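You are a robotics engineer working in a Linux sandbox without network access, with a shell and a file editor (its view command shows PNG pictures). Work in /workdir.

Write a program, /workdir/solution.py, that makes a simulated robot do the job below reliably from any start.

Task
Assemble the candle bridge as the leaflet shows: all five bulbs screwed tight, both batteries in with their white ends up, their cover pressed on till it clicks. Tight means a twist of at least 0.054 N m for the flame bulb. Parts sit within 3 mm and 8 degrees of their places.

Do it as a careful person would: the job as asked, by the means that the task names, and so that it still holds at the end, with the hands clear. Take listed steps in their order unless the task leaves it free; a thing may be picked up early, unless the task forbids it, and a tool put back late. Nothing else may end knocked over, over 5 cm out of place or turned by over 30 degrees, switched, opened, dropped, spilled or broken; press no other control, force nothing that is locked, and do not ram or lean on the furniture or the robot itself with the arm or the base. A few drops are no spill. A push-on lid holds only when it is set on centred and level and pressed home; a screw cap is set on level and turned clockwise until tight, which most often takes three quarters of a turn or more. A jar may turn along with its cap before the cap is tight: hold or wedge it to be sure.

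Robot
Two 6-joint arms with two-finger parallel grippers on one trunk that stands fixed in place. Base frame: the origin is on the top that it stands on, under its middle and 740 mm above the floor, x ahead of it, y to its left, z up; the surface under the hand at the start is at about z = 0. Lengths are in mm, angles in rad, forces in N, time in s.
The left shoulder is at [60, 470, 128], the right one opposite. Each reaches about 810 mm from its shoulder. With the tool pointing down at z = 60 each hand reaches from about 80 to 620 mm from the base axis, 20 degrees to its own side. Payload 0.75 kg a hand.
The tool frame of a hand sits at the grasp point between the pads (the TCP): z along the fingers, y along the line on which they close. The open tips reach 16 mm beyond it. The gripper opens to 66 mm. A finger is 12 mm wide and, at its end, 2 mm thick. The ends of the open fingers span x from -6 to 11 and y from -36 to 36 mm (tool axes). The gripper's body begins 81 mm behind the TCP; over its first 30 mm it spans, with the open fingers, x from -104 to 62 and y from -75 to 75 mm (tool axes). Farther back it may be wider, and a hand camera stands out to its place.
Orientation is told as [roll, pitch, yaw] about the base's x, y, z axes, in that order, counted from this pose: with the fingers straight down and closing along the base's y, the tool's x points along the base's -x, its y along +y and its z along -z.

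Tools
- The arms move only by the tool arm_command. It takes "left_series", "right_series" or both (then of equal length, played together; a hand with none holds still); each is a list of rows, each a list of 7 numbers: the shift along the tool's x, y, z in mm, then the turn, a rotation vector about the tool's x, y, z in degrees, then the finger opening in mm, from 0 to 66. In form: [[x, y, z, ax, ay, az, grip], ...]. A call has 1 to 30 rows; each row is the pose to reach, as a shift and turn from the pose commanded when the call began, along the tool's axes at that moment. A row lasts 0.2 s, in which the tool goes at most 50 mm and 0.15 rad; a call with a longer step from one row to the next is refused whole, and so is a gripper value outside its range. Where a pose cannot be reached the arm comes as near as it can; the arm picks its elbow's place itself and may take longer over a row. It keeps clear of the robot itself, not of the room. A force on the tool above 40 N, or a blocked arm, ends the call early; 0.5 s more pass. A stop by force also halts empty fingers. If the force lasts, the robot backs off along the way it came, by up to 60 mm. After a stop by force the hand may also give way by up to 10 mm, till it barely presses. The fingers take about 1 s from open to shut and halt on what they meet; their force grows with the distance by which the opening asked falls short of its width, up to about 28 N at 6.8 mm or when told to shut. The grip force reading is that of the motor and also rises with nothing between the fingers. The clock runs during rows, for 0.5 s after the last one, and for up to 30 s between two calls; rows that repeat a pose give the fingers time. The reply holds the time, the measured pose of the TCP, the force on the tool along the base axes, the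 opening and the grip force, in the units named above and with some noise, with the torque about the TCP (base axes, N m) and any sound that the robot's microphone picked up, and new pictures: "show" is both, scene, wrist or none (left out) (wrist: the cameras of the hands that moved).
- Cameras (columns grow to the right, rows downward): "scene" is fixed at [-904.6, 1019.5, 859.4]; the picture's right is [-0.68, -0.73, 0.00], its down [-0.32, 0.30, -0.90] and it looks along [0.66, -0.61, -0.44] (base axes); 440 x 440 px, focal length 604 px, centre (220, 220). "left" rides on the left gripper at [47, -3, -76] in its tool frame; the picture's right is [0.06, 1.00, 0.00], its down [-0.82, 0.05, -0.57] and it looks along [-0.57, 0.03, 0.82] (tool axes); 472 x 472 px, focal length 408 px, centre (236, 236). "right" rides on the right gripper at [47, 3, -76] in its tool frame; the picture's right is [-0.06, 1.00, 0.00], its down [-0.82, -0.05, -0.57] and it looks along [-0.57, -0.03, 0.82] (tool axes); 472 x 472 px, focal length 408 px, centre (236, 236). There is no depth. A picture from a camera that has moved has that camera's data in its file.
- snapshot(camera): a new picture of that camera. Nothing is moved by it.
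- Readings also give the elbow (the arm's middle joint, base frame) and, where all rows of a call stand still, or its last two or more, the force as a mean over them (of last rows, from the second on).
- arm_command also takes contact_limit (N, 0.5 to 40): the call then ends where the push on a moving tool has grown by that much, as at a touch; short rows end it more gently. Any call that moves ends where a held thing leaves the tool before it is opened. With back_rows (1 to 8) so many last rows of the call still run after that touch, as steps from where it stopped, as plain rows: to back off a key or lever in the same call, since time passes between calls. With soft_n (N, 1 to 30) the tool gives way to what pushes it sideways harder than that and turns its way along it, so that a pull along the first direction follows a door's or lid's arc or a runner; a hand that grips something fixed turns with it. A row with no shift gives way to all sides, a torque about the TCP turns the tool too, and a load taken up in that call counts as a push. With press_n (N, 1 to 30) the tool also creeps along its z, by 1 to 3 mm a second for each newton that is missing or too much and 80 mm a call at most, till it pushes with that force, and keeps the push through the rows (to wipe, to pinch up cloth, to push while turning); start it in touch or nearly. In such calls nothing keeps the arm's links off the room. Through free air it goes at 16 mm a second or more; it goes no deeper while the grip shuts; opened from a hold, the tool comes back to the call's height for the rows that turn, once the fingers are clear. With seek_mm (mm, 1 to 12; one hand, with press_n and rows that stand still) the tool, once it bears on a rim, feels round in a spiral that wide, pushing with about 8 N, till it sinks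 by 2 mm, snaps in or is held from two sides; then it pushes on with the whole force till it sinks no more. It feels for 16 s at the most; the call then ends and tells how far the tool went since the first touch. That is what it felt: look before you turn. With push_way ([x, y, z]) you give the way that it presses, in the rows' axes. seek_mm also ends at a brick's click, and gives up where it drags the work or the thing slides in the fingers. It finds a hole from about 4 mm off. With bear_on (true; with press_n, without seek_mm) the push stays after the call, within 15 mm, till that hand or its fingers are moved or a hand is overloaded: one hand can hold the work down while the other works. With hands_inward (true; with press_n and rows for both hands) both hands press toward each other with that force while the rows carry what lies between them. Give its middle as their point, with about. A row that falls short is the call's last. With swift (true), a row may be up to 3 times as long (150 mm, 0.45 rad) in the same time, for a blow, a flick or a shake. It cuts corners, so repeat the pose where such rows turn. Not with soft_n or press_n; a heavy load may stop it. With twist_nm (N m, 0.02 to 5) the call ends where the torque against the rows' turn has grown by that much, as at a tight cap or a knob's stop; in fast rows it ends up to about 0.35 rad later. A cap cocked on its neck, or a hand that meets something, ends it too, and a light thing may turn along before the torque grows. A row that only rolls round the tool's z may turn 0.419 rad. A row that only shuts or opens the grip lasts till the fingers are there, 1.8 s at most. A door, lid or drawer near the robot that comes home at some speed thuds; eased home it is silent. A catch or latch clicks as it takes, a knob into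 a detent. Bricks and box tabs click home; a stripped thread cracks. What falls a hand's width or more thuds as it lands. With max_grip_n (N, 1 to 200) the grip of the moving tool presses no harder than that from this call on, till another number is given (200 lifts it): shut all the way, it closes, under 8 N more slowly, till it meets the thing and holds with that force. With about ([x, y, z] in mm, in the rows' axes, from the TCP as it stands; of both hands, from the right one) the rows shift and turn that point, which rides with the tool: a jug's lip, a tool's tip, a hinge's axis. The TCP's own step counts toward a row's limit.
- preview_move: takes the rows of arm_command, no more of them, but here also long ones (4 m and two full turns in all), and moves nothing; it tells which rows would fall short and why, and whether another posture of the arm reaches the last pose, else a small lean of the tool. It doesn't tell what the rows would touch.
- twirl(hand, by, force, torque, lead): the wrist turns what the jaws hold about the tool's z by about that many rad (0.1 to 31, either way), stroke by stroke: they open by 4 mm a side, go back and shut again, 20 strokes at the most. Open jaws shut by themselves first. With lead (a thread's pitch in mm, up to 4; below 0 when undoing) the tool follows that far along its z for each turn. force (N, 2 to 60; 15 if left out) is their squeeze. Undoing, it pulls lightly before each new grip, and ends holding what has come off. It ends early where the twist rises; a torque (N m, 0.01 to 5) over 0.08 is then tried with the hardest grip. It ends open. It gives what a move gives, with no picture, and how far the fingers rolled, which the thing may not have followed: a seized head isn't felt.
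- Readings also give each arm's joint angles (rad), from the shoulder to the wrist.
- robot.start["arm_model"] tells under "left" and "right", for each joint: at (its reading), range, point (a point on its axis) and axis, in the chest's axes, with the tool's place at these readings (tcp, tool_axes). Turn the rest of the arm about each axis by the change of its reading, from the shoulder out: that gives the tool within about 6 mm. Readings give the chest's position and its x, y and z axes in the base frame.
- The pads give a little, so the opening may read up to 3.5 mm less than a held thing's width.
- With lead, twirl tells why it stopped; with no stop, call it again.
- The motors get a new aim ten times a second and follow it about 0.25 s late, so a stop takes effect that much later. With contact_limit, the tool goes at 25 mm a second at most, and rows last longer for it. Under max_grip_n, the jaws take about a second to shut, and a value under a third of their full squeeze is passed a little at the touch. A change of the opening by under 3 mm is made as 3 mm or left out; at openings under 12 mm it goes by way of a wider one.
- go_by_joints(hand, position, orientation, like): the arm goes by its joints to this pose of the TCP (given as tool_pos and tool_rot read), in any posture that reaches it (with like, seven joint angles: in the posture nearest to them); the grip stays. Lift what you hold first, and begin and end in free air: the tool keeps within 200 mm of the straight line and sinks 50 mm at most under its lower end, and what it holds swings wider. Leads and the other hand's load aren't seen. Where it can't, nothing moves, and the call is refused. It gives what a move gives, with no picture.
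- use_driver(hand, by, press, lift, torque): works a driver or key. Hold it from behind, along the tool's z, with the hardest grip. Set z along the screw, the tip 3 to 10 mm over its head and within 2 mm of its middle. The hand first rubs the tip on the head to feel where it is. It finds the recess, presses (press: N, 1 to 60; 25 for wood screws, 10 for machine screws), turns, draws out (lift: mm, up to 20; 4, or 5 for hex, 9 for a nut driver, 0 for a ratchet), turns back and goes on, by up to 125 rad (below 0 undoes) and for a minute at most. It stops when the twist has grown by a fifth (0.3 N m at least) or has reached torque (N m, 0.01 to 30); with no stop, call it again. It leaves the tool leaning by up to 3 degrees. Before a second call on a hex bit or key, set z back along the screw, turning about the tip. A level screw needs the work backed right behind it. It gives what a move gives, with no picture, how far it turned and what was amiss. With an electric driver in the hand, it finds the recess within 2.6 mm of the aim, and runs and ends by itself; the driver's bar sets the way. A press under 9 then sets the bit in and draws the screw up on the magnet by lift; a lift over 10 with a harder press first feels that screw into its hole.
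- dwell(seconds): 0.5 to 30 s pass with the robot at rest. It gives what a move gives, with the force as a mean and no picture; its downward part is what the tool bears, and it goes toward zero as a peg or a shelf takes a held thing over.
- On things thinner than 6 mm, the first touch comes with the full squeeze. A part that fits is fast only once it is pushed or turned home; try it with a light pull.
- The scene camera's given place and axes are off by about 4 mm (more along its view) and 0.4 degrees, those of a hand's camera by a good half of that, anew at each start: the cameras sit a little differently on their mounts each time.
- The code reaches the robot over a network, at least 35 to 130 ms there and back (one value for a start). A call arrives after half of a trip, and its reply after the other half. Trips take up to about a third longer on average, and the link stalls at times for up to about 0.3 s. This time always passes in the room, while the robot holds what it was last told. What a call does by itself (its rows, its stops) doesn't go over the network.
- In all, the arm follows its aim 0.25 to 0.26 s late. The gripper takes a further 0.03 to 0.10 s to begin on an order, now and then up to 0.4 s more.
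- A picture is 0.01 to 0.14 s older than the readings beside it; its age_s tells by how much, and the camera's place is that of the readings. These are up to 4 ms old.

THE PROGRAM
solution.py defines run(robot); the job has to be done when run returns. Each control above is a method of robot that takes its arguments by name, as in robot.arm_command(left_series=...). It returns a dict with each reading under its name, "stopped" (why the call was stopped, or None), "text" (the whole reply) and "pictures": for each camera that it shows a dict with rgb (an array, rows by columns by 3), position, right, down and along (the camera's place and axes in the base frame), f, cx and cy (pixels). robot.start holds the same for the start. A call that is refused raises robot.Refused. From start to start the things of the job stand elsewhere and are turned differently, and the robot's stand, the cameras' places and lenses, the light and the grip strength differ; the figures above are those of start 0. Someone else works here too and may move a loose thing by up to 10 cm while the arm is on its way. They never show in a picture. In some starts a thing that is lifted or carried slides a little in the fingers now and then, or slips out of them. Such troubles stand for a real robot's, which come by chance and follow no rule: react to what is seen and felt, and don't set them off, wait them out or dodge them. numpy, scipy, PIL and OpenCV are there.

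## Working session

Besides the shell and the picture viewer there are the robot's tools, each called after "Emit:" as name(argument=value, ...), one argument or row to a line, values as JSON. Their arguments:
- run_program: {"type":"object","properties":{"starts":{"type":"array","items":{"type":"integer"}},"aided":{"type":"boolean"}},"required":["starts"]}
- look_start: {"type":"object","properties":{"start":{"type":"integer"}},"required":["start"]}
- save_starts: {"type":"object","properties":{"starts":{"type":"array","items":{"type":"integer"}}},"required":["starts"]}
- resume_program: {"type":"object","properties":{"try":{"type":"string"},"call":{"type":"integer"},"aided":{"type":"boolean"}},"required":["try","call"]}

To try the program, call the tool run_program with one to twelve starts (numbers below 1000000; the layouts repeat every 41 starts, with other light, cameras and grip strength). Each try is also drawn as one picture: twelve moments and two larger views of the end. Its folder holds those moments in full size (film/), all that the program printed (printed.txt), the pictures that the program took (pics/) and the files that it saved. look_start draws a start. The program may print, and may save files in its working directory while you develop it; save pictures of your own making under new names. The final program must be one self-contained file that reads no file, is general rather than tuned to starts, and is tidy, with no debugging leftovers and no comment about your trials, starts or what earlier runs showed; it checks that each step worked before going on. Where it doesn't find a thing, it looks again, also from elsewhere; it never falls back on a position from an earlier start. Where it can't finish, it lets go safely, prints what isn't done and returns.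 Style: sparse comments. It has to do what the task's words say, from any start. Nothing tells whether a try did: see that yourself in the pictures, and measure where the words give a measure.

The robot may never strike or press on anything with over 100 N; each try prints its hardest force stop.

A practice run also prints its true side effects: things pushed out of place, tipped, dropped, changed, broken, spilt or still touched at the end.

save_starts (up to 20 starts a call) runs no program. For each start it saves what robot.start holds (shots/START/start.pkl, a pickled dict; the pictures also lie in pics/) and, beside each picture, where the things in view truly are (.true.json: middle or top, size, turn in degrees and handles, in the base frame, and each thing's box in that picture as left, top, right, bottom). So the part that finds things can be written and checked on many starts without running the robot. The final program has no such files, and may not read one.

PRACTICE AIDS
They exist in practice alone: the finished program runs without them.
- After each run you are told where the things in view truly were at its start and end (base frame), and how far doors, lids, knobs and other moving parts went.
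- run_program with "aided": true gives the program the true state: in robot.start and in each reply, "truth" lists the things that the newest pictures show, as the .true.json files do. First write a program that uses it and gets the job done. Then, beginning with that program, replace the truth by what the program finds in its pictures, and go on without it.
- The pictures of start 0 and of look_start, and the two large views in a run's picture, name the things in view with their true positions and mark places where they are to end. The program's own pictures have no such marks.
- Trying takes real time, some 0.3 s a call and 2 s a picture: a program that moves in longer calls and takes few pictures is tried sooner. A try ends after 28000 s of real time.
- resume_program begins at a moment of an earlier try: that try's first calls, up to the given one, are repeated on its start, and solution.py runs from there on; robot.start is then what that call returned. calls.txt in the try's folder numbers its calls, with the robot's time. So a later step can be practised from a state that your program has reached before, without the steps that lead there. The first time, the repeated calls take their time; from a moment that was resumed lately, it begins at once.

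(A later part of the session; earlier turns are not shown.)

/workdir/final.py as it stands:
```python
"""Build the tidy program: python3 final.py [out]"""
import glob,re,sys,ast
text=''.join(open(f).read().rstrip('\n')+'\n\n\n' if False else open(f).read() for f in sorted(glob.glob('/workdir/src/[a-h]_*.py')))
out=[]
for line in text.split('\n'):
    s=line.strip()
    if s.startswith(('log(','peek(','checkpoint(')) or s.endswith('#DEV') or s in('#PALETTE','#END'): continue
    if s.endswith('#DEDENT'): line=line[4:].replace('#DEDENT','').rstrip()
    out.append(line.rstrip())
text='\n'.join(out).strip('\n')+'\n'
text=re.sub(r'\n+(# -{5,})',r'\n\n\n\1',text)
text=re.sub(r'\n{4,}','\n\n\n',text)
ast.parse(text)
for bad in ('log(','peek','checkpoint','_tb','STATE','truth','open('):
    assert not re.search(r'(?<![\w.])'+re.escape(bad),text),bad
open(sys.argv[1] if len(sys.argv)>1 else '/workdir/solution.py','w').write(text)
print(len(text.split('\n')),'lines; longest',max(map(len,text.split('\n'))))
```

```bash
cd /workdir; python3 final.py /workdir/tidy.py; python3 unused.py tidy.py; sed -n 1,330p tidy.py
```

```text
2077 lines; longest 159
"""Assemble the candle bridge: batteries, cover, collars, sleeves, bulbs.

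Lengths are in mm and angles in rad. A pose is a 4x4 matrix.
"""
import collections
import contextlib
import functools
import itertools

import cv2
import numpy as np
from scipy.optimize import least_squares, lsq_linear
from scipy.spatial import ConvexHull, cKDTree
from scipy.spatial.transform import Rotation

PI = np.pi
DEG = PI / 180
UP = np.array([0., 0., 1.])
EX = np.array([1., 0., 0.])


class Trouble(Exception):
    """A step did not go as planned."""


# ---------------------------------------------------------------- geometry

def rot(v):
    return cv2.Rodrigues(np.asarray(v, float))[0]


def rotvec(R):
    return Rotation.from_matrix(R).as_rotvec()


def rz(a):
    c, s = np.cos(a), np.sin(a)
    return np.array([[c, -s, 0], [s, c, 0], [0, 0, 1]])


def ry(a):
    c, s = np.cos(a), np.sin(a)
    return np.array([[c, 0, s], [0, 1, 0], [-s, 0, c]])


def pose(p=(0, 0, 0), R=None):
    T = np.eye(4)
    T[:3, 3] = p
    if R is not None:
        T[:3, :3] = R
    return T


def inv(T):
    return pose(-T[:3, :3].T @ T[:3, 3], T[:3, :3].T)


def apply(T, P):
    return np.asarray(P, float) @ T[:3, :3].T + T[:3, 3]


def shifted(T, d):
    return pose(T[:3, 3] + d, T[:3, :3])


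def raised(T, dz):
    return shifted(T, dz * UP)


def norm(v):
    return np.sqrt(np.einsum('...i,...i', v, v))


def unit(v):
    return np.asarray(v) / max(norm(v), 1e-9)


def wrap(a):
    return (a + PI) % (2 * PI) - PI


def heading(v):
    return np.arctan2(v[1], v[0])


def angle(a, b):
    return np.arccos(np.clip(np.dot(a, b), -1, 1))


def swing(a, b):
    """The smallest rotation that takes direction a to b."""
    axis = np.cross(a, b)
    return rot((unit(axis) if norm(axis) > 1e-6 else EX) * angle(a, b))


def hand_turn(yaw, tilt=0., roll=0.):
    """Fingers down, the camera facing along yaw; a tilt above 0 makes it look more downward."""
    return rz(yaw) @ ry(tilt) @ rot(roll * EX) @ np.diag([-1., 1, -1])


# -------------------------------------------------------------- kinematics

UPPER, FORE, HAND = np.array([59.55, 300.]), 300., 199.75
LIMITS = np.array([[-3.0, 3.0], [-1.2, 1.15], [.42, 2.75], [-2.0, 2.0], [.22, 2.15], [-2.98, 2.98]])


class Chain:
    """Nominal kinematics of one arm."""

    def __init__(self, side):
        self.sign = -1. if side == 'left' else 1.
        self.shoulder = np.array([60., -470 * self.sign, 128.])

    def forward(self, q):
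        s = self.sign
        waist = rz(s * q[0])
        fore = waist @ ry(q[1] + q[2])
        R = fore @ rz(s * q[3]) @ ry(q[4]) @ rz(s * q[5])
        elbow = self.shoulder + waist @ ry(q[1]) @ [UPPER[0], 0, UPPER[1]]
        return pose(elbow + FORE * fore[:, 2] + HAND * R[:, 2], R)

    def inverse(self, T, near=None):
        """Joint angles with the elbow up, or None where the pose is out of reach."""
        s = self.sign
        w = T[:3, 3] - HAND * T[:3, 2] - self.shoulder
        d, upper = norm(w), norm(UPPER)
        c = (d * d - upper ** 2 - FORE ** 2) / (2 * upper * FORE)
        if abs(c) > 1:
            return None
        bend, lean = np.arccos(c), np.arctan2(*UPPER)
        q2 = np.arctan2(norm(w[:2]), w[2]) - np.arctan2(FORE * np.sin(bend), upper + FORE * c) - lean
        W = (rz(heading(w)) @ ry(q2 + bend + lean)).T @ T[:3, :3]
        q = np.array([s * heading(w), q2, bend + lean, s * np.arctan2(W[1, 2], W[0, 2]),
                      np.arccos(np.clip(W[2, 2], -1, 1)), s * np.arctan2(W[2, 1], -W[2, 0])])
        if near is not None:
            q[5] = near[5] + wrap(q[5] - near[5])
        return q

    def jacobian(self, q):
        T = self.forward(q)
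        return np.array([difference(self.forward(q + d), T) for d in np.eye(6) * 1e-4]).T * 1e4


def difference(A, B):
    """Shift and rotation vector from pose B to pose A."""
    return np.r_[A[:3, 3] - B[:3, 3], rotvec(A[:3, :3] @ B[:3, :3].T)]


STIFFNESS = np.array([70., 440., 380., 130., 60., 17.]) * 1000


def lead(q, way):
    """How far the command must be ahead of the joints to move them this way against sag and friction."""
    load = (UPPER @ [np.cos(q[1]), np.sin(q[1])] + FORE * np.sin(q[1] + q[2])) / 400
    sag = np.array([0, .15 - 1.25 * load, -.4, 0, 0, 0])
    friction = np.array([.14, .35 + .63 * load, .42, .13, .15, .14])
    return (sag + way * friction) * DEG


# ------------------------------------------------------------------ shapes
# A body is a list of convex solids (points, colour), in the order in which they are painted.

def ring(r, z, x=0., y=0., n=32):
    a = np.arange(n) * 2 * PI / n
    return np.c_[x + r * np.cos(a), y + r * np.sin(a), np.full(n, z)]


def lathe(profile, x=0., y=0.):
    return np.vstack([ring(r, z, x, y) for r, z in profile])


def box(xs, ys, zs):
    return np.array(list(itertools.product(xs, ys, zs)), float)


def block(xs, ys, zs, r=2.5):
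    """A box with rounded edges."""
    corners = box(xs, ys, zs)
    out = np.sign(corners - corners.mean(0))
    ways = [unit(w) for w in itertools.product((0, 1), repeat=3) if any(w)]
    return np.vstack([corners + out * r * (w - 1) for w in ways])


def stadium(half, r, zs, y=0.):
    return np.vstack([ring(r, z, s * (half - r), y) for z in zs for s in (-1, 1)])


def moved(T, body):
    return [(apply(T, P), colour) for P, colour in body]


class Part:
    """A kind of loose part. Its frame is at its middle, with z up along its axis as it is fitted."""

    def __init__(self, name, mark, solids, mouths=(), faces=()):
        self.name, self.mark, self.solids, self.mouths, self.faces = name, mark, solids, mouths, faces
        self.points = np.vstack([P for P, _ in solids])
        self.reach, self.radius = self.points.max(0)[:2]
        self.half = -self.points[:, 2].min()
        self.round = self.reach < self.radius + 1
        self.reversible = len(mouths) == 2

    def body(self, eye):
        body = sorted(self.solids, key=lambda s: -max(s[0][:, 2].min() - eye[2], eye[2] - s[0][:, 2].max()))
        ends = [(P, 'face') for P in self.faces if norm(eye) < 125] + [(P, 'hole') for P in self.mouths]
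        return body + [(P, colour) for P, colour in ends if eye[2] / P[0, 2] > 1]


BATTERY = Part('battery', 'blue', [(lathe([(6.95, -25), (6.95, 10.7)]), 'blue'), (lathe([(7, 10.7), (7, 23.7)]), 'white')])
COVER = Part('cover', 'black', [(stadium(27.7, 15.05, (-14.2, 14.2)), 'black')], [stadium(24.9, 12.2, [-14.2])])
COLLAR = Part('collar', 'green', [(lathe([(17.95, -6.5), (19.5, -4.2), (19.5, -1.6)]), 'green'),
                                  (lathe([(19.5, -1.6), (19.5, 1.6)]), 'orange'),
                                  (lathe([(19.5, 1.6), (19.5, 4.2), (17.95, 6.5)]), 'green')],
              [ring(8.35, z) for z in (-6.5, 6.5)], [ring(17.95, z) for z in (-6.5, 6.5)])
SLEEVE = Part('sleeve', 'white', [(lathe([(11.05, -24), (11.05, 24)]), 'white')], [ring(8.27, z) for z in (-24, 24)])
BULB = Part('bulb', 'yellow', [(lathe([(3.5, -25.3), (4.5, -23.8), (4.5, -16.5)]), 'metal'),
                               (lathe([(6.8, -16.5), (9.15, -10.2), (9.4, 2.5), (1, 25.4)]), 'yellow')])

POST_X, POST_Y, HOLDER_Y, WELL_X, PLATE_TOP = 56. * np.arange(-2, 3), 30., -36., 13.5, 16.
STEP_TOP = 66. - 18 * abs(np.arange(-2, 3))
POST_TOP = STEP_TOP + 62
PLATE = [(block((-140, 140), (-60, 60), (2, 16)), 'red'), (box((40, 110), (-46, -26), [16.1]), 'white')]
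HOLDER = [(stadium(27, 14.5, (16, 42), HOLDER_Y), 'dark'), (stadium(24.35, 11.65, (42, 50), HOLDER_Y), 'dark')]
WELLS = [(ring(7.5, 50, s * WELL_X, HOLDER_Y), 'hole') for s in (-1, 1)]
STEPS = [(block((x - 27.8, x + 27.8), (4, 56), (16, z)), 'red') for x, z in zip(POST_X, STEP_TOP)]


def post(k, low):
    x, top = POST_X[k], POST_TOP[k]
    stem = [(lathe([(7.7, low), (7.7, top - 11)], x, POST_Y), 'post')] * int(low < top - 11)
    return stem + [(lathe([(7.8, max(low, top - 11)), (7.8, max(low, top - 2.2)), (6.5, top)], x, POST_Y), 'brass'),
                   (ring(4.8, top, x, POST_Y), 'hole')]


class Slot:
    """A part's place on the bridge: its pose there, and how far above that it first meets the bridge."""

    def __init__(self, part, at, entry, column=None):
        self.part, self.pose, self.entry, self.column = part, pose(at), entry, column


OUTSIDE_IN = 0, 4, 1, 3, 2
SLOTS = ([Slot(BATTERY, (s * WELL_X, HOLDER_Y, 43), 32) for s in (-1, 1)] + [Slot(COVER, (0, HOLDER_Y, 56.2), 27)]
         + [Slot(COLLAR, (POST_X[k], POST_Y, STEP_TOP[k] + 6.5), 62, k) for k in OUTSIDE_IN]
         + [Slot(SLEEVE, (POST_X[k], POST_Y, STEP_TOP[k] + 37), 49, k) for k in OUTSIDE_IN]
         + [Slot(BULB, (POST_X[k], POST_Y, POST_TOP[k] + 16.5), 8.8, k) for k in OUTSIDE_IN])


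def bridge_body(eye, seated=()):
    """The bridge with the parts that sit on it, given as {slot: pose}."""
    def solids(slot, above):
        body = moved(seated[slot], slot.part.solids)
        return [(np.maximum(P, [-999, -999, above]), colour) for P, colour in body if P[:, 2].max() > above]

    columns = []
    for k in np.argsort(-abs(POST_X - eye[0])):
        low, here = STEP_TOP[k], [slot for slot in SLOTS if slot.column == k and slot in seated]
        columns.append(STEPS[k])
        for slot in here:
            if slot.part is not BULB:
                columns += solids(slot, 0)
                low = min(seated[slot][2, 3] + slot.part.half, POST_TOP[k] - .5)
        columns += post(k, low) + [s for slot in here if slot.part is BULB for s in solids(slot, POST_TOP[k])]
    holder = HOLDER + WELLS
    for slot in sorted((slot for slot in seated if slot.column is None), key=lambda s: (s.part is COVER, -abs(s.pose[0, 3] - eye[0]))):
        holder = holder + solids(slot, 50 * (slot.part is BATTERY))
    return PLATE + (columns + holder if eye[1] < 0 else holder + columns)


TABLE_DEPTH, BOARD_X, BOARD_Y, BOARD_TOP = 800., 149.5, 129.7, 8.
SLAB = (box((-BOARD_X, BOARD_X), (-BOARD_Y, BOARD_Y), (0, BOARD_TOP)), 'wood')
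PEGS = [(lathe([(6.6, 8), (6.6, 22)], x, y), 'rack') for x, y in ((70, 75), (70, 20), (70, -35), (70, -90), (-10, 65))]
RACKS = [(box(*sides), 'rack') for sides in (((51, 79), (26, 104), (8, 24)), ((-23, 3), (17, 103), (8, 20)),
                                             ((-93, -67), (-43, 103), (8, 20)))]
LEAFLET = [(np.vstack([box((0, 193), (-210.5, 210.5), [0]), box((168, 193), (-210.5, 210.5), [265])]), 'white')]
TRUNK = [(lathe([(52, 0), (52, 60), (40, 330)]), 'dark')] + [
    (lathe([(r, 0), (r, z)], 60, y), 'dark') for y in (-470, 470) for r, z in ((102, 14), (68, 190))] + [
    (box((-135, 0), (y - 62, y + 62), (0, 62)), 'dark') for y in (-470, 470)]
KEEP_OUT = [(lathe([(94, 0), (94, 45), (81, 92), (47, 126)], 60, y), 'dark') for y in (-470, 470)]

TIP, PAD_X = 15.4, 3.
FINGER = np.vstack([box((-1.3, 8.7), (0, 1.65), [TIP]), box((-23.3, 20.7), (6.05, 29.5), [-46])])
KNUCKLE = box((-25, 24), (6.05, 42), (-46, -81))
PALM = [box((-104, 62), (-75, 75), (-81, -235)), box((30, 68), (-24, 24), (-64, -81))]


def pair(points, width):
    return [(points + [0, width / 2, 0]) * [1, s, 1] for s in (-1, 1)]


def fingers_body(width):
    return [(P, 'finger') for P in pair(FINGER, width)]


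def surface(body, spacing):
    """Points spread over the outside of a body."""
    points = []
    for P, _ in body:
        for corners in P[ConvexHull(P, qhull_options='QJ').simplices]:
            n = int(norm(corners - np.roll(corners, 1, 0)).max() / spacing) + 1
            a, b = np.nonzero(np.tri(n + 1))
            points.append(np.c_[n - a, a - b, b] @ corners / n)
    points = np.vstack(points)
    return points[np.unique(np.round(points / spacing), axis=0, return_index=True)[1]]


# ------------------------------------------------------------------ vision

PALETTE = [
    ('table', 1.50, (-.14, .14, 5.02), (.035, .029, .333), (-.010, -.012, .032)),
    ('wood', .32, (.21, -.32, 4.65), (.037, .042, .270), (-.026, .021, -.011)),
    ('wood', 1.18, (.19, -.29, 5.27), (.034, .037, .205), (-.013, -.034, .027)),
    ('rack', .47, (.33, -.38, 4.46), (.056, .057, .330), (-.066, -.077, .055)),
    ('rack', .53, (.27, -.30, 5.08), (.046, .055, .225), (-.039, -.084, .005)),
    ('red', .29, (.90, .12, 4.52), (.149, .071, .231), (.006, .041, -.061)),
    ('red', .39, (1.15, .07, 5.22), (.129, .035, .213), (.010, .017, .032)),
    ('red', .33, (.91, .08, 5.09), (.403, .038, .253), (.024, -.237, .038)),
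    ('white', .46, (.01, -.00, 5.44), (.027, .027, .207), (-.006, -.016, -.004)),
    ('white', .42, (.08, -.10, 5.04), (.046, .044, .238), (-.046, -.047, .041)),
    ('white', .13, (.02, -.02, 4.97), (.040, .038, .260), (-.025, .049, .003)),
    ('green', .39, (-.39, -.27, 4.24), (.117, .081, .245), (.003, .015, -.004)),
    ('green', .61, (-.49, -.27, 4.76), (.144, .040, .225), (.073, .103, .058)),
    ('orange', .50, (.21, -.75, 4.82), (.177, .077, .304), (-.222, .307, .023)),
    ('blue', .45, (-.20, .40, 4.51), (.130, .055, .318), (-.083, -.090, .039)),
    ('blue', .34, (-.56, .58, 4.85), (.149, .035, .347), (-.040, -.106, -.110)),
    ('blue', .21, (.09, .10, 4.46), (.073, .078, .351), (-.115, .046, -.040)),
    ('yellow', .88, (.20, -.52, 5.21), (.051, .044, .234), (-.033, -.101, .009)),
    ('yellow', .12, (.15, -.39, 4.98), (.063, .072, .305), (-.059, -.122, .014)),
    ('brass', 1.00, (.34, -.81, 4.83), (.134, .129, .234), (-.022, -.020, .022)),
    ('dark', .54, (.00, .06, 4.36), (.043, .037, .327), (-.033, -.140, .090)),
```

```bash
cd /workdir; sed -n 330,840p tidy.py
```

```text
    ('dark', .54, (.00, .06, 4.36), (.043, .037, .327), (-.033, -.140, .090)),
    ('dark', .46, (.26, .09, 3.87), (.270, .039, .274), (-.007, -.062, .017)),
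    ('post', 1.00, (.12, -.09, 3.94), (.157, .042, .238), (.001, .022, .037)),
    ('metal', .50, (.07, -.08, 4.72), (.086, .050, .348), (-.104, -.097, -.003)),
    ('finger', 1.00, (.04, .02, 3.63), (.062, .050, .304), (-.033, .033, .008)),
]
COLOURS = sorted({row[0] for row in PALETTE})


class Picture:
    """A picture from a hand's camera, with the likelihood of each colour at each pixel."""

    def __init__(self, arm, data):
        self.arm, self.q, self.width = arm, arm.q.copy(), arm.width
        self.rgb = np.ascontiguousarray(data['rgb'], np.uint8)
        self.size, self.f = len(self.rgb), float(data['f'])
        self.centre = np.array([data['cx'], data['cy']], float) - .5
        logs = np.log(cv2.GaussianBlur(np.float32(self.rgb), (0, 0), .9) + 6)
        self.light = np.float16(logs.max(2))
        tone = np.dstack([logs[..., 0] - logs[..., 1], logs[..., 2] - logs[..., 1], logs.max(2)]).reshape(-1, 3) - arm.cast
        odds = {name: 0 for name in COLOURS}
        for name, weight, mean, spread, skew in PALETTE:
            L = np.diag(spread) + np.array([[0, 0, 0], [skew[0], 0, 0], [skew[1], skew[2], 0]])
            d = (tone - np.float32(mean)) @ np.linalg.inv(L).T.astype(np.float32)
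            odds[name] += (1 + np.einsum('ij,ij->i', d, d) / 8) ** -5.5 * np.float32(weight / np.prod(spread))
        best = np.max(list(odds.values()), axis=0)
        self.odds = {name: np.uint8(255 * v / best + .5).reshape(self.size, -1) for name, v in odds.items()}
        self.odds['face'] = self.odds['green']
        self.odds['black'] = np.maximum(self.odds['dark'], self.odds['finger'])
        hand = fingers_body(self.width) + [(P, 'finger') for P in pair(KNUCKLE, self.width)]
        self.hidden = self.mask(moved(inv(arm.mount), hand), 4 if arm.calibrated else 12)
        table = tone[((self.odds['table'] == 255) & ~self.hidden).ravel()]
        if not arm.calibrated and len(table) > 8000:
            arm.cast[:2] += (np.median(table, 0) - PALETTE[0][2])[:2] / 2

    @property
    def camera(self):
        return self.arm.tool_at(self.q) @ self.arm.mount

    def like(self, name):
        return self.odds[name] / np.float32(255)

    def project(self, X):
        return X[..., :2] / X[..., 2:] * self.f + self.centre

    def sees(self, P):
        """The pixels of these points, and which of them are in view."""
        X = apply(inv(self.camera), P)
        uv = self.project(np.concatenate([X[..., :2], np.maximum(X[..., 2:], 1)], -1))
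        return uv, ((uv > 0) & (uv < self.size - 1)).all(-1) & ~pick(self.hidden, uv)

    def ground(self, uv, z):
        """Where the rays through these pixels meet the level z."""
        camera = self.camera
        uv = (np.asarray(uv, float) - self.centre) / self.f
        rays = np.concatenate([uv, np.ones_like(uv[..., :1])], -1) @ camera[:3, :3].T
        return camera[:3, 3] + rays * (z - camera[2, 3]) / np.minimum(rays[..., 2:], -.05)

    def paint(self, solids):
        """Label map and outlines of solids that are given in the camera's frame."""
        labels = np.zeros((self.size, self.size), np.uint8)
        outlines = []
        for k, (X, _) in enumerate(solids, 1):
            front = X[:, 2] > 12
            if not front.all():
                A, B = X[front][:, None], X[~front][None]
                X = np.vstack([X[front], (A + (B - A) * (A[..., 2:] - 12) / (A - B)[..., 2:]).reshape(-1, 3)])
            uv = self.project(X)
            if len(uv) < 3 or (uv.max(0) < 0).any() or (uv.min(0) > self.size).any():
                continue
            hull = cv2.convexHull(uv.astype(np.float32), returnPoints=False).ravel()
            cv2.fillConvexPoly(labels, np.int32(np.round(uv[hull] * 16)), k, 8, 4)
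            outlines.append((k, uv[hull], X[hull]))
        return labels, outlines

    def mask(self, solids, margin=0):
        return grown(self.paint(solids)[0] > 0, margin)

    def contour(self, solids, hidden, step):
        """Visible points of the solids' outlines: place in space, pixel, normal, own and neighbouring label."""
        labels, outlines = self.paint(solids)
        labels[hidden] = 255
        rows = [np.zeros((0, 9))]
        for k, uv, X in outlines:
            d, Y = np.roll(uv, -1, 0) - uv, np.roll(X, -1, 0)
            length = norm(d) + 1e-9
            ends = np.r_[0, np.cumsum(length)]
            at = np.arange(step / 2, ends[-1], step)
            e = np.searchsorted(ends, at) - 1
            s = (at - ends[e]) / length[e]
            u = uv[e] + d[e] * s[:, None]
            seen = ((u > 5) & (u < self.size - 6)).all(1)
            e, s, u = e[seen], s[seen], u[seen]
            n = np.c_[d[e, 1], -d[e, 0]] / length[e, None]
            s = s / Y[e, 2] / (s / Y[e, 2] + (1 - s) / X[e, 2])
            inner, outer, beyond = (pick(labels, u + w * n) for w in (-1.5, 2, 4))
            seen = (inner == k) & (outer < k) & (beyond != 255)
            rows.append(np.c_[X[e] + (Y[e] - X[e]) * s[:, None], u, n, inner, outer][seen])
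        rows = np.vstack(rows)
        names = np.array(['any'] + [colour for _, colour in solids])
        own, other = names[rows[:, 7].astype(int)], names[rows[:, 8].astype(int)]
        keep = own != other
        return rows[keep, :3], rows[keep, 3:5], rows[keep, 5:7], own[keep], other[keep]

    def edges(self, u, n, own, other, reach):
        """How far along each normal the fitting edge lies, and how clear it is."""
        ts = np.arange(-reach - 3, reach + 3.1, .5)
        grid = np.float32(u[:, None] + n[:, None] * ts[:, None])
        side = np.float32(n[:, None, ::-1] * [1.2, -1.2])
        line = sum(np.float32(sample(self.rgb, grid + w * side)) for w in (-1, 0, 1)) / 3
        slope = norm(line[:, 2:] - line[:, :-2])
        shading, slope = np.minimum(slope[:, :-10], slope[:, 10:]), slope[:, 5:-5]
        contrast = norm(line[:, 9:-3] - line[:, 3:-9]) / (norm(line[:, 6:-6]) + 60)
        inside, outside = np.full((2,) + slope.shape, .7, np.float32)
        for name in set(own) & set(self.odds):
            like = sample(self.odds[name], grid[own == name]) / 255
            inside[own == name], outside[own == name] = like[:, 2:-10], 1 - .8 * like[:, 10:-2]
        for name in set(other) & set(self.odds):
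            outside[other == name] = sample(self.odds[name], grid[other == name])[:, 10:-2] / 255
        ts = ts[6:-6]
        sharp = np.clip(1.5 - 2 * shading / (slope + 1e-3), 0, 1)
        clear = np.minimum(contrast / .15, 1) * sharp * (.25 + .75 * inside) * (.25 + .75 * outside)
        peak = np.zeros(slope.shape, bool)
        peak[:, 1:-1] = (slope[:, 1:-1] >= slope[:, 2:]) & (slope[:, 1:-1] > slope[:, :-2])
        k = np.clip((peak * clear * np.sqrt(slope) * np.exp(-.5 * (ts / reach) ** 2)).argmax(1), 1, len(ts) - 2)
        i = np.arange(len(k))
        before, top, after = slope[i, k - 1], slope[i, k], slope[i, k + 1]
        shift = ts[k] + np.clip(.25 * (before - after) / np.minimum(before - 2 * top + after, -1e-3), -.5, .5)
        return shift, clear[i, k] * peak[i, k]


def grown(area, margin):
    return cv2.dilate(np.uint8(area), np.ones((2 * margin + 1,) * 2, np.uint8)) > 0


def pick(image, uv):
    ij = np.clip(np.round(uv).astype(int), 0, len(image) - 1)
    return image[ij[..., 1], ij[..., 0]]


def sample(image, grid):
    return cv2.remap(image, grid[..., 0], grid[..., 1], cv2.INTER_LINEAR, borderMode=cv2.BORDER_REPLICATE)


def seen_from(camera, body, T):
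    """The solids of a body at pose T, in the camera's frame."""
    local = inv(camera) @ T
    return moved(local, body(inv(local)[:3, 3]))


class Fit:
    """The pose at which a body's outlines lie on the edges of some pictures.

    A view is (picture, camera pose, hidden pixels). Spread says how far the pose may be from the prior.
    """

    def __init__(self, body, T, views, spread, reaches=(12, 9, 6, 4, 2.5, 2.5), prior=None, step=3.):
        prior = T if prior is None else prior
        stiffness = np.diag(1 / np.square(spread))
        for reach in reaches:
            marks = []
            for picture, camera, hidden in views:
                X, u, n, own, other = picture.contour(seen_from(camera, body, T), hidden, step)
                if len(u):
                    shift, clear = picture.edges(u, n, own, other, reach)
                    marks.append((picture, camera, apply(inv(T) @ camera, X), u + n * shift[:, None], n, clear))
            self.pose, self.count, self.score, self.information = T, 0, 0., np.zeros((6, 6))
            if not marks:
                return
            clear = np.concatenate([mark[-1] for mark in marks])
            for _ in range(4):
                r, J = (np.concatenate(v) for v in zip(*[self.errors(T, *mark[:-1]) for mark in marks]))
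                weight = clear / (1 + (r / (reach / 4)) ** 2) / max(reach / 4, 1) ** 2
                information = J.T @ (J * weight[:, None])
                d = -np.linalg.solve(information + stiffness, J.T @ (weight * r) + stiffness @ difference(T, prior))
                T = pose(T[:3, 3] + d[:3], rot(d[3:]) @ T[:3, :3])
        self.pose, self.count, self.information = T, len(r), information
        self.score = np.mean(np.minimum(clear / .3, 1) * np.exp(-.5 * (r / .9) ** 2))

    @staticmethod
    def errors(T, picture, camera, P, u, n):
        arms = P @ T[:3, :3].T
        X = apply(inv(camera), arms + T[:3, 3])
        g = np.c_[n, -(n * X[:, :2]).sum(1) / X[:, 2]] * picture.f / X[:, 2:] @ camera[:3, :3].T
        return ((picture.project(X) - u) * n).sum(1), np.c_[g, np.cross(arms, g)]


def best_fit(body, T, views, spread, starts, reaches=(9, 6, 4, 3, 3), enough=.8):
    """The best of the fits that begin at these poses; of equally good ones, the nearest to T."""
    best, merit = None, -np.inf
    for start in starts:
        fit = Fit(body, start, views, spread, reaches, T)
        value = fit.score - min(.06 * norm(difference(fit.pose, T) / spread), .15)
        if value > merit:
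            best, merit = fit, value
        if merit > enough:
            break
    return best


def view_of(picture):
    return picture, picture.camera, picture.hidden


def match_bridge(picture, body, T, turns):
    """Coarse poses of the bridge, best first: for each turn its red outline is slid onto the red pixels."""
    camera, free = picture.camera, ~picture.hidden
    red = (picture.like('red') > .5) & free
    count, blobs, stats, _ = cv2.connectedComponentsWithStats(cv2.morphologyEx(np.uint8(red), cv2.MORPH_CLOSE, np.ones((5, 5))))
    if count < 2 or stats[1:, 4].max() < 4000:
        return []
    red &= np.isin(blobs, 1 + np.flatnonzero(stats[1:, 4] > stats[1:, 4].max() / 4))
    middle = lambda area: picture.ground(np.argwhere(area[::3, ::3])[:, ::-1] * 3, 25).mean(0)
    goal, found = middle(red), []
    for turn in turns:
        guess = pose(goal * [1, 1, 0], rz(turn)) if T is None else pose(T[:3, 3], rz(turn) @ T[:3, :3])
        for _ in range(4):
            solids = seen_from(camera, body, guess)
            labels = picture.paint(solids)[0]
            names = np.array(['any'] + [colour for _, colour in solids])
            area = (names == 'red')[labels] & free
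            if area.sum() < 500:
                break
            guess = shifted(guess, 1.2 * (goal - middle(area)))
        else:
            marks = sum(picture.like(name)[(names == name)[labels] & free].sum() for name in ('white', 'dark', 'brass'))
            found.append((((area & red).sum() + marks) / (area | red).sum(), guess))
    return [guess for _, guess in sorted(found, key=lambda item: -item[0])]


CELL = 5.
GROUND = np.dstack(np.meshgrid(np.arange(-100, 850, CELL), np.arange(-700, 700, CELL), [4.], indexing='ij'))


def ground_votes(pictures, colours):
    """For each cell of the ground, whether it has one of these colours (above 0) or not."""
    total, count = np.zeros((2,) + GROUND.shape[:2], np.float32)
    for picture in pictures:
        uv, seen = picture.sees(GROUND)
        total += seen * (pick(np.max([picture.like(name) for name in colours], 0), uv) - .5)
        count += seen
    return total / (count + .3)


def find_table(pictures):
    """The least and the greatest x and y of the table top; its near edge lies out of sight."""
    cells = GROUND[~grown(ground_votes(pictures, ('table',)) < .1, 2)][:, :2]
    low, high = np.percentile(cells, (.2, 99.8), axis=0)
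    return np.array([(high[0] - TABLE_DEPTH + 30, low[1]), high])


def find_on_ground(pictures, colours, xs, ys, centres):
    """The pose of the rectangle xs by ys that best covers these colours on the table, among the allowed centres."""
    votes = ground_votes(pictures, colours)
    x, y = np.meshgrid(*[np.arange(-260, 261, CELL)] * 2, indexing='ij')
    best = (-np.inf, None)
    for yaw in np.arange(-30, 31, 1.5) * DEG:
        u, v = x * np.cos(yaw) + y * np.sin(yaw), y * np.cos(yaw) - x * np.sin(yaw)
        out = np.maximum(np.maximum(xs[0] - u, u - xs[1]), np.maximum(ys[0] - v, v - ys[1]))
        kernel = np.float32(out < 0) - np.float32((out >= 0) & (out < 25) & (u < xs[1]))
        score = np.where(centres(GROUND), cv2.filter2D(votes, -1, kernel, borderType=cv2.BORDER_CONSTANT), -np.inf)
        if score.max() > best[0]:
            best = (score.max(), pose(GROUND.reshape(-1, 3)[score.argmax()] * [1, 1, 0], rz(yaw)))
    return best[1]


# ------------------------------------------------------------------ motion

class Arm:
    """One arm, moved in true coordinates through its calibration."""

    def __init__(self, robot, side):
        self.robot, self.side = robot, side
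        self.chain = Chain(side)
        self.calibrated, self.cast = False, np.zeros(3, np.float32)
        self.tune(np.zeros(15))
        self.opening, self.heard, self.fault = 66., '', None
        self.held = self.hold = self.grasp = None
        self.read(robot.start)
        self.command, self.ways = self.q + lead(self.q, 0), np.zeros(6)

    def tune(self, errors):
        """Set the joints' offsets, the camera's misfit on its mount and the shoulder's shift."""
        s = self.chain.sign
        self.errors, self.offsets, self.base = errors, errors[:6], errors[12:]
        self.mount = pose((47.1, 2.8 * s, -75.9), rz(.0599 * s) @ ry(-.6129) @ rz(PI / 2)) @ pose(errors[6:9], rot(errors[9:12]))

    def read(self, reply):
        self.reply = reply
        q = np.delete(np.array(reply[self.side + '_joint angles'], float), 2)
        T = pose(reply[self.side + '_tool_pos'],
                 Rotation.from_euler('xyz', reply[self.side + '_tool_rot']).as_matrix() @ hand_turn(0))
        weight = np.repeat([.006, 1.], 3)
        A = np.vstack([self.chain.jacobian(q) * weight[:, None], np.eye(6)])
        b = np.r_[difference(T, self.chain.forward(q)) * weight, np.zeros(6)]
        self.q = q + np.linalg.lstsq(A, b, rcond=None)[0]
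        self.width = reply[self.side + '_grip_width']
        self.force = np.array(reply[self.side + '_force'], float)
        self.twist = reply[self.side + '_ft_torque'][2]
        if reply.get('heard'):
            self.heard += reply['heard']

    def tool_at(self, q):
        return shifted(self.chain.forward(q + self.offsets), self.base)

    @property
    def tool(self):
        return self.tool_at(self.q)

    def joints_for(self, T, near=None):
        q = self.chain.inverse(shifted(T, -self.base), near)
        if q is None:
            return None
        q = q - self.offsets
        return q if ((q >= LIMITS[:, 0]) & (q <= LIMITS[:, 1])).all() else None

    def berth(self, T, opening):
        """About how much nearer to the arm's own foot the robot would let the hand go."""
        q = self.joints_for(T)
        if q is None:
            return -np.inf
        P = apply(self.chain.forward(q), [(0, s * y, z) for y, z in ((5 + opening / 2, -15), (29, -100)) for s in (-1, 1)])
        return (norm(P - self.chain.shoulder * [1, 1, 0] - 47 * UP) - [130, 130, 170, 170]).min()

    def outward(self):
        return unit((self.tool[:3, 3] - self.chain.shoulder) * [1, 1, 0])

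    def send(self, commands, **options):
        """Play joint commands as rows; tells whether they all ran."""
        show = options.pop('show', 'none')
        todo = list(commands)
        while todo:
            start = self.chain.forward(self.command)
            rows, last, q = [], start, self.command
            while todo and len(rows) < 30:
                for share in (1, .5, .25, .1, .03):
                    aim = q + (todo[0] - q) * share
                    T = self.chain.forward(aim)
                    step = inv(last) @ T
                    turn = rotvec(step[:3, :3])
                    rolls = norm(turn[:2]) < 1e-6 and norm(step[:3, 3]) < 1e-6
                    if norm(step[:3, 3]) < 47 and norm(turn) < (.41 if rolls else .147):
                        break
                row = inv(start) @ T
                turn = rotvec(row[:3, :3])
                if norm(turn) > 2.6:
                    break
                rows.append([float(v) for v in np.r_[row[:3, 3], turn / DEG, self.opening].round(4)])
                last, q = T, aim
                if share == 1:
                    todo.pop(0)
            try:
                reply = self.robot.arm_command(**{self.side + '_series': rows}, show='none' if todo else show, **options)
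            except self.robot.Refused as refusal:
                raise Trouble(str(refusal)) from refusal
            self.read(reply)
            self.command = q
            self.fault = reply['stopped'] or next((key for key in reply if 'out of reach' in key), None)
            if self.fault:
                self.command = self.q + lead(self.q, 0)
                return False
        return True

    def follow(self, path, learn=1., rest=0, **options):
        """Take the joints along a path, one point a row. A share of the error that is left corrects later moves."""
        path = np.array(path)
        padded = np.vstack([self.q, self.q, path, path[-1]])
        ways = np.clip((padded[3:] - padded[:-3]) / (np.array([.03, .15, .12, .05, .05, .05]) * DEG), -1, 1)
        commands = [q + lead(q, way) for q, way in zip(path, ways)]
        preload = self.q + lead(self.q, ways[0])
        if abs(preload - self.command).max() > .3 * DEG:
            commands.insert(0, preload)
        for way in ways:
            self.ways = np.where(abs(way) == 1, way, self.ways)
        if not self.send(commands + commands[-1:] * rest, **options):
            raise Trouble(self.fault)
        self.command = self.command - learn * np.clip(path[-1] - self.q, -.04, .04) * abs(ways[-1])

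    def relax(self, **options):
        """Stop pushing and stay where the hand is."""
        self.send([self.q + lead(self.q, 0)], **options)

    def pushing(self, q, force):
        """The command with which the hand, blocked at q, pushes straight down with this force."""
        torques = self.chain.jacobian(q)[2] * -force
        return q + lead(q, np.clip(torques / 500, -1, 1)) + torques / STIFFNESS

    def line(self, A, B, step=6., near=None):
        """Joint path along a straight line, or None if a part of it is out of reach."""
        d = difference(B, A)
        n = int(max(norm(d[:3]) / step, norm(d[3:]) / min(.12, step / 100))) + 1
        path = [self.q if near is None else near]
        for s in np.arange(1, n + 1) / n:
            path.append(self.joints_for(pose(A[:3, 3] + s * d[:3], rot(s * d[3:]) @ A[:3, :3]), path[-1]))
            if path[-1] is None:
                return None
        return path[1:]

    def move(self, T, step=6., learn=.5, rest=1, **options):
        path = self.line(self.tool, T, step)
        if path is None:
            raise Trouble('out of reach')
        self.follow(path, learn, rest, **options)

    def nudge(self, T, tip, step=2., learn=.7, **options):
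        """A short move that is exact at this point of the tool: where the wrist can make up for them, the heavy joints do not turn back."""
        J = self.chain.jacobian(self.q + self.offsets)
        J[:3] += np.cross(J[3:].T, self.tool[:3, :3] @ tip).T
        error = difference(T @ pose(tip), self.tool @ pose(tip))
        weight, heavy = np.array([10, 10, 2, 60, 60, 60]), self.ways * [1, 1, 1, 0, 0, 0]
        A, b = np.vstack([J * weight[:, None], np.diag([60, 60, 10, 1, 1, 1])]), np.r_[error * weight, np.zeros(6)]
        change = lsq_linear(A, b, (np.where(heavy > 0, 0, -np.inf), np.where(heavy < 0, 0, np.inf)), 'bvls').x
        left = J @ change - error
        if left[2] > 1.2 or left[2] < -4 or norm(left[3:]) > 1.2 * DEG:
            change = np.linalg.lstsq(A, b, rcond=None)[0]
        moving = abs(change) > .02 * DEG
        self.ways = np.where(moving, np.sign(change), self.ways)
        n, goal = int(norm(error[:3]) / step) + 1, self.q + change
        commands = [q + lead(q, self.ways * moving) for q in self.q + np.r_[1:n + 1, n][:, None] / n * change]
        if not self.send(commands, **options):
            raise Trouble(self.fault)
        self.command = self.command - learn * np.clip(goal - self.q, -.04, .04) * moving
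        return difference(self.tool @ pose(tip), T @ pose(tip))

    def roll(self, turn, **options):
        """Turn the last joint alone; above 0 is clockwise, seen from behind the hand."""
        n = int(abs(turn) / .35) + 1
        if not self.send([self.command + np.eye(6)[5] * self.chain.sign * turn * k / n for k in range(1, n + 1)], **options):
            raise Trouble(self.fault)

    def paced(self, points, step=38.):
        """Rows along a chain of joint points, easing in and out."""
        points = np.array([self.q] + list(points))
        poses = [self.chain.forward(q) for q in points]
        gaps = np.array([difference(b, a) for a, b in zip(poses, poses[1:])])
        cost = np.r_[0, np.cumsum(np.maximum(norm(gaps[:, :3]) / step, norm(gaps[:, 3:]) / .138) + 1e-6)]
        n = int(np.ceil(cost[-1] + 1.2))
        pace = np.ones(n)
        pace[0], pace[-1] = .5, .3
        at = np.cumsum(pace) / pace.sum() * cost[-1]
        return np.array([np.interp(at, cost, column) for column in points.T]).T

    def grip(self, opening, force=None, **options):
        self.opening = float(opening)
        if force:
            options['max_grip_n'] = force
        self.send([self.command], **options)

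    def picture(self):
        if self.side not in self.reply.get('pictures', {}):
            self.send([self.command], show='wrist')
        return Picture(self, self.reply['pictures'][self.side])


ERRORS = np.r_[np.array([.7, .4, .5, 2.2, 1.4, 3.]) * DEG, 1.4, 1.4, 2.4, np.full(3, .2 * DEG), 3.3, 3., 1.3]


def fit_fingers(pictures):
    """Where the tool lies in the camera's frame, from the outlines of the open fingers."""
    arm = pictures[0].arm
    views = [(picture, arm.mount, np.zeros_like(picture.hidden)) for picture in pictures]
    fit = Fit(lambda eye: fingers_body(pictures[0].width), pose(), views, [2, 2, 2, .002, .002, .002],
              (25, 20, 16, 12, 9, 6, 4, 2.5, 2.5))
    fit.tool = inv(arm.mount) @ fit.pose
    return fit


def calibrate(sightings, fingers):
    """Tune the arms so that their sightings of the bridge agree. Gives the bridge's pose and the worst misfit."""
    arms = list(fingers)
    middle = pose((0, 0, 50))
    scale = np.array([.3, .3, .4, .0015, .0015, .0015])
    weights = {arm: np.linalg.cholesky(fit.information * (fit.score > .6) / 20 + 1e-9 * np.eye(6)).T
               for arm, fit in fingers.items()}

    def misfit(z):
        for arm, errors in zip(arms, z[3:].reshape(-1, 15)):
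            arm.tune(errors * ERRORS)
        bridge = pose((z[0], z[1], 0), rz(z[2])) @ middle
        return np.concatenate([difference(picture.camera @ seen @ middle, bridge) / scale for picture, seen in sightings]
                              + [weights[arm] @ difference(arm.mount @ fingers[arm].tool, pose()) for arm in arms] + [z[3:]])

    first = sightings[0][0].camera @ sightings[0][1]
    z = np.concatenate([first[:2, 3], [heading(first[:, 0])]] + [arm.errors / ERRORS for arm in arms])
    z = least_squares(misfit, z, loss='soft_l1', f_scale=3).x
    return pose((z[0], z[1], 0), rz(z[2])), abs(misfit(z)[:6 * len(sightings)]).max()


# ------------------------------------------------------------------- world

@functools.cache
def part_points(part):
    return surface(part.solids, 2.5)


@functools.cache
def bridge_points():
    posts = [s for k in range(5) for s in post(k, STEP_TOP[k])[:2]]
    return np.vstack([surface(PLATE[:1] + STEPS, 4.), surface(HOLDER + posts, 3.)])


class Thing:
    """A part and where it was last seen."""

    def __init__(self, part, T, score=1.):
        self.part, self.pose, self.score = part, T, score
        self.rests = []

    @property
    def at(self):
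        return self.pose[:3, 3]
```

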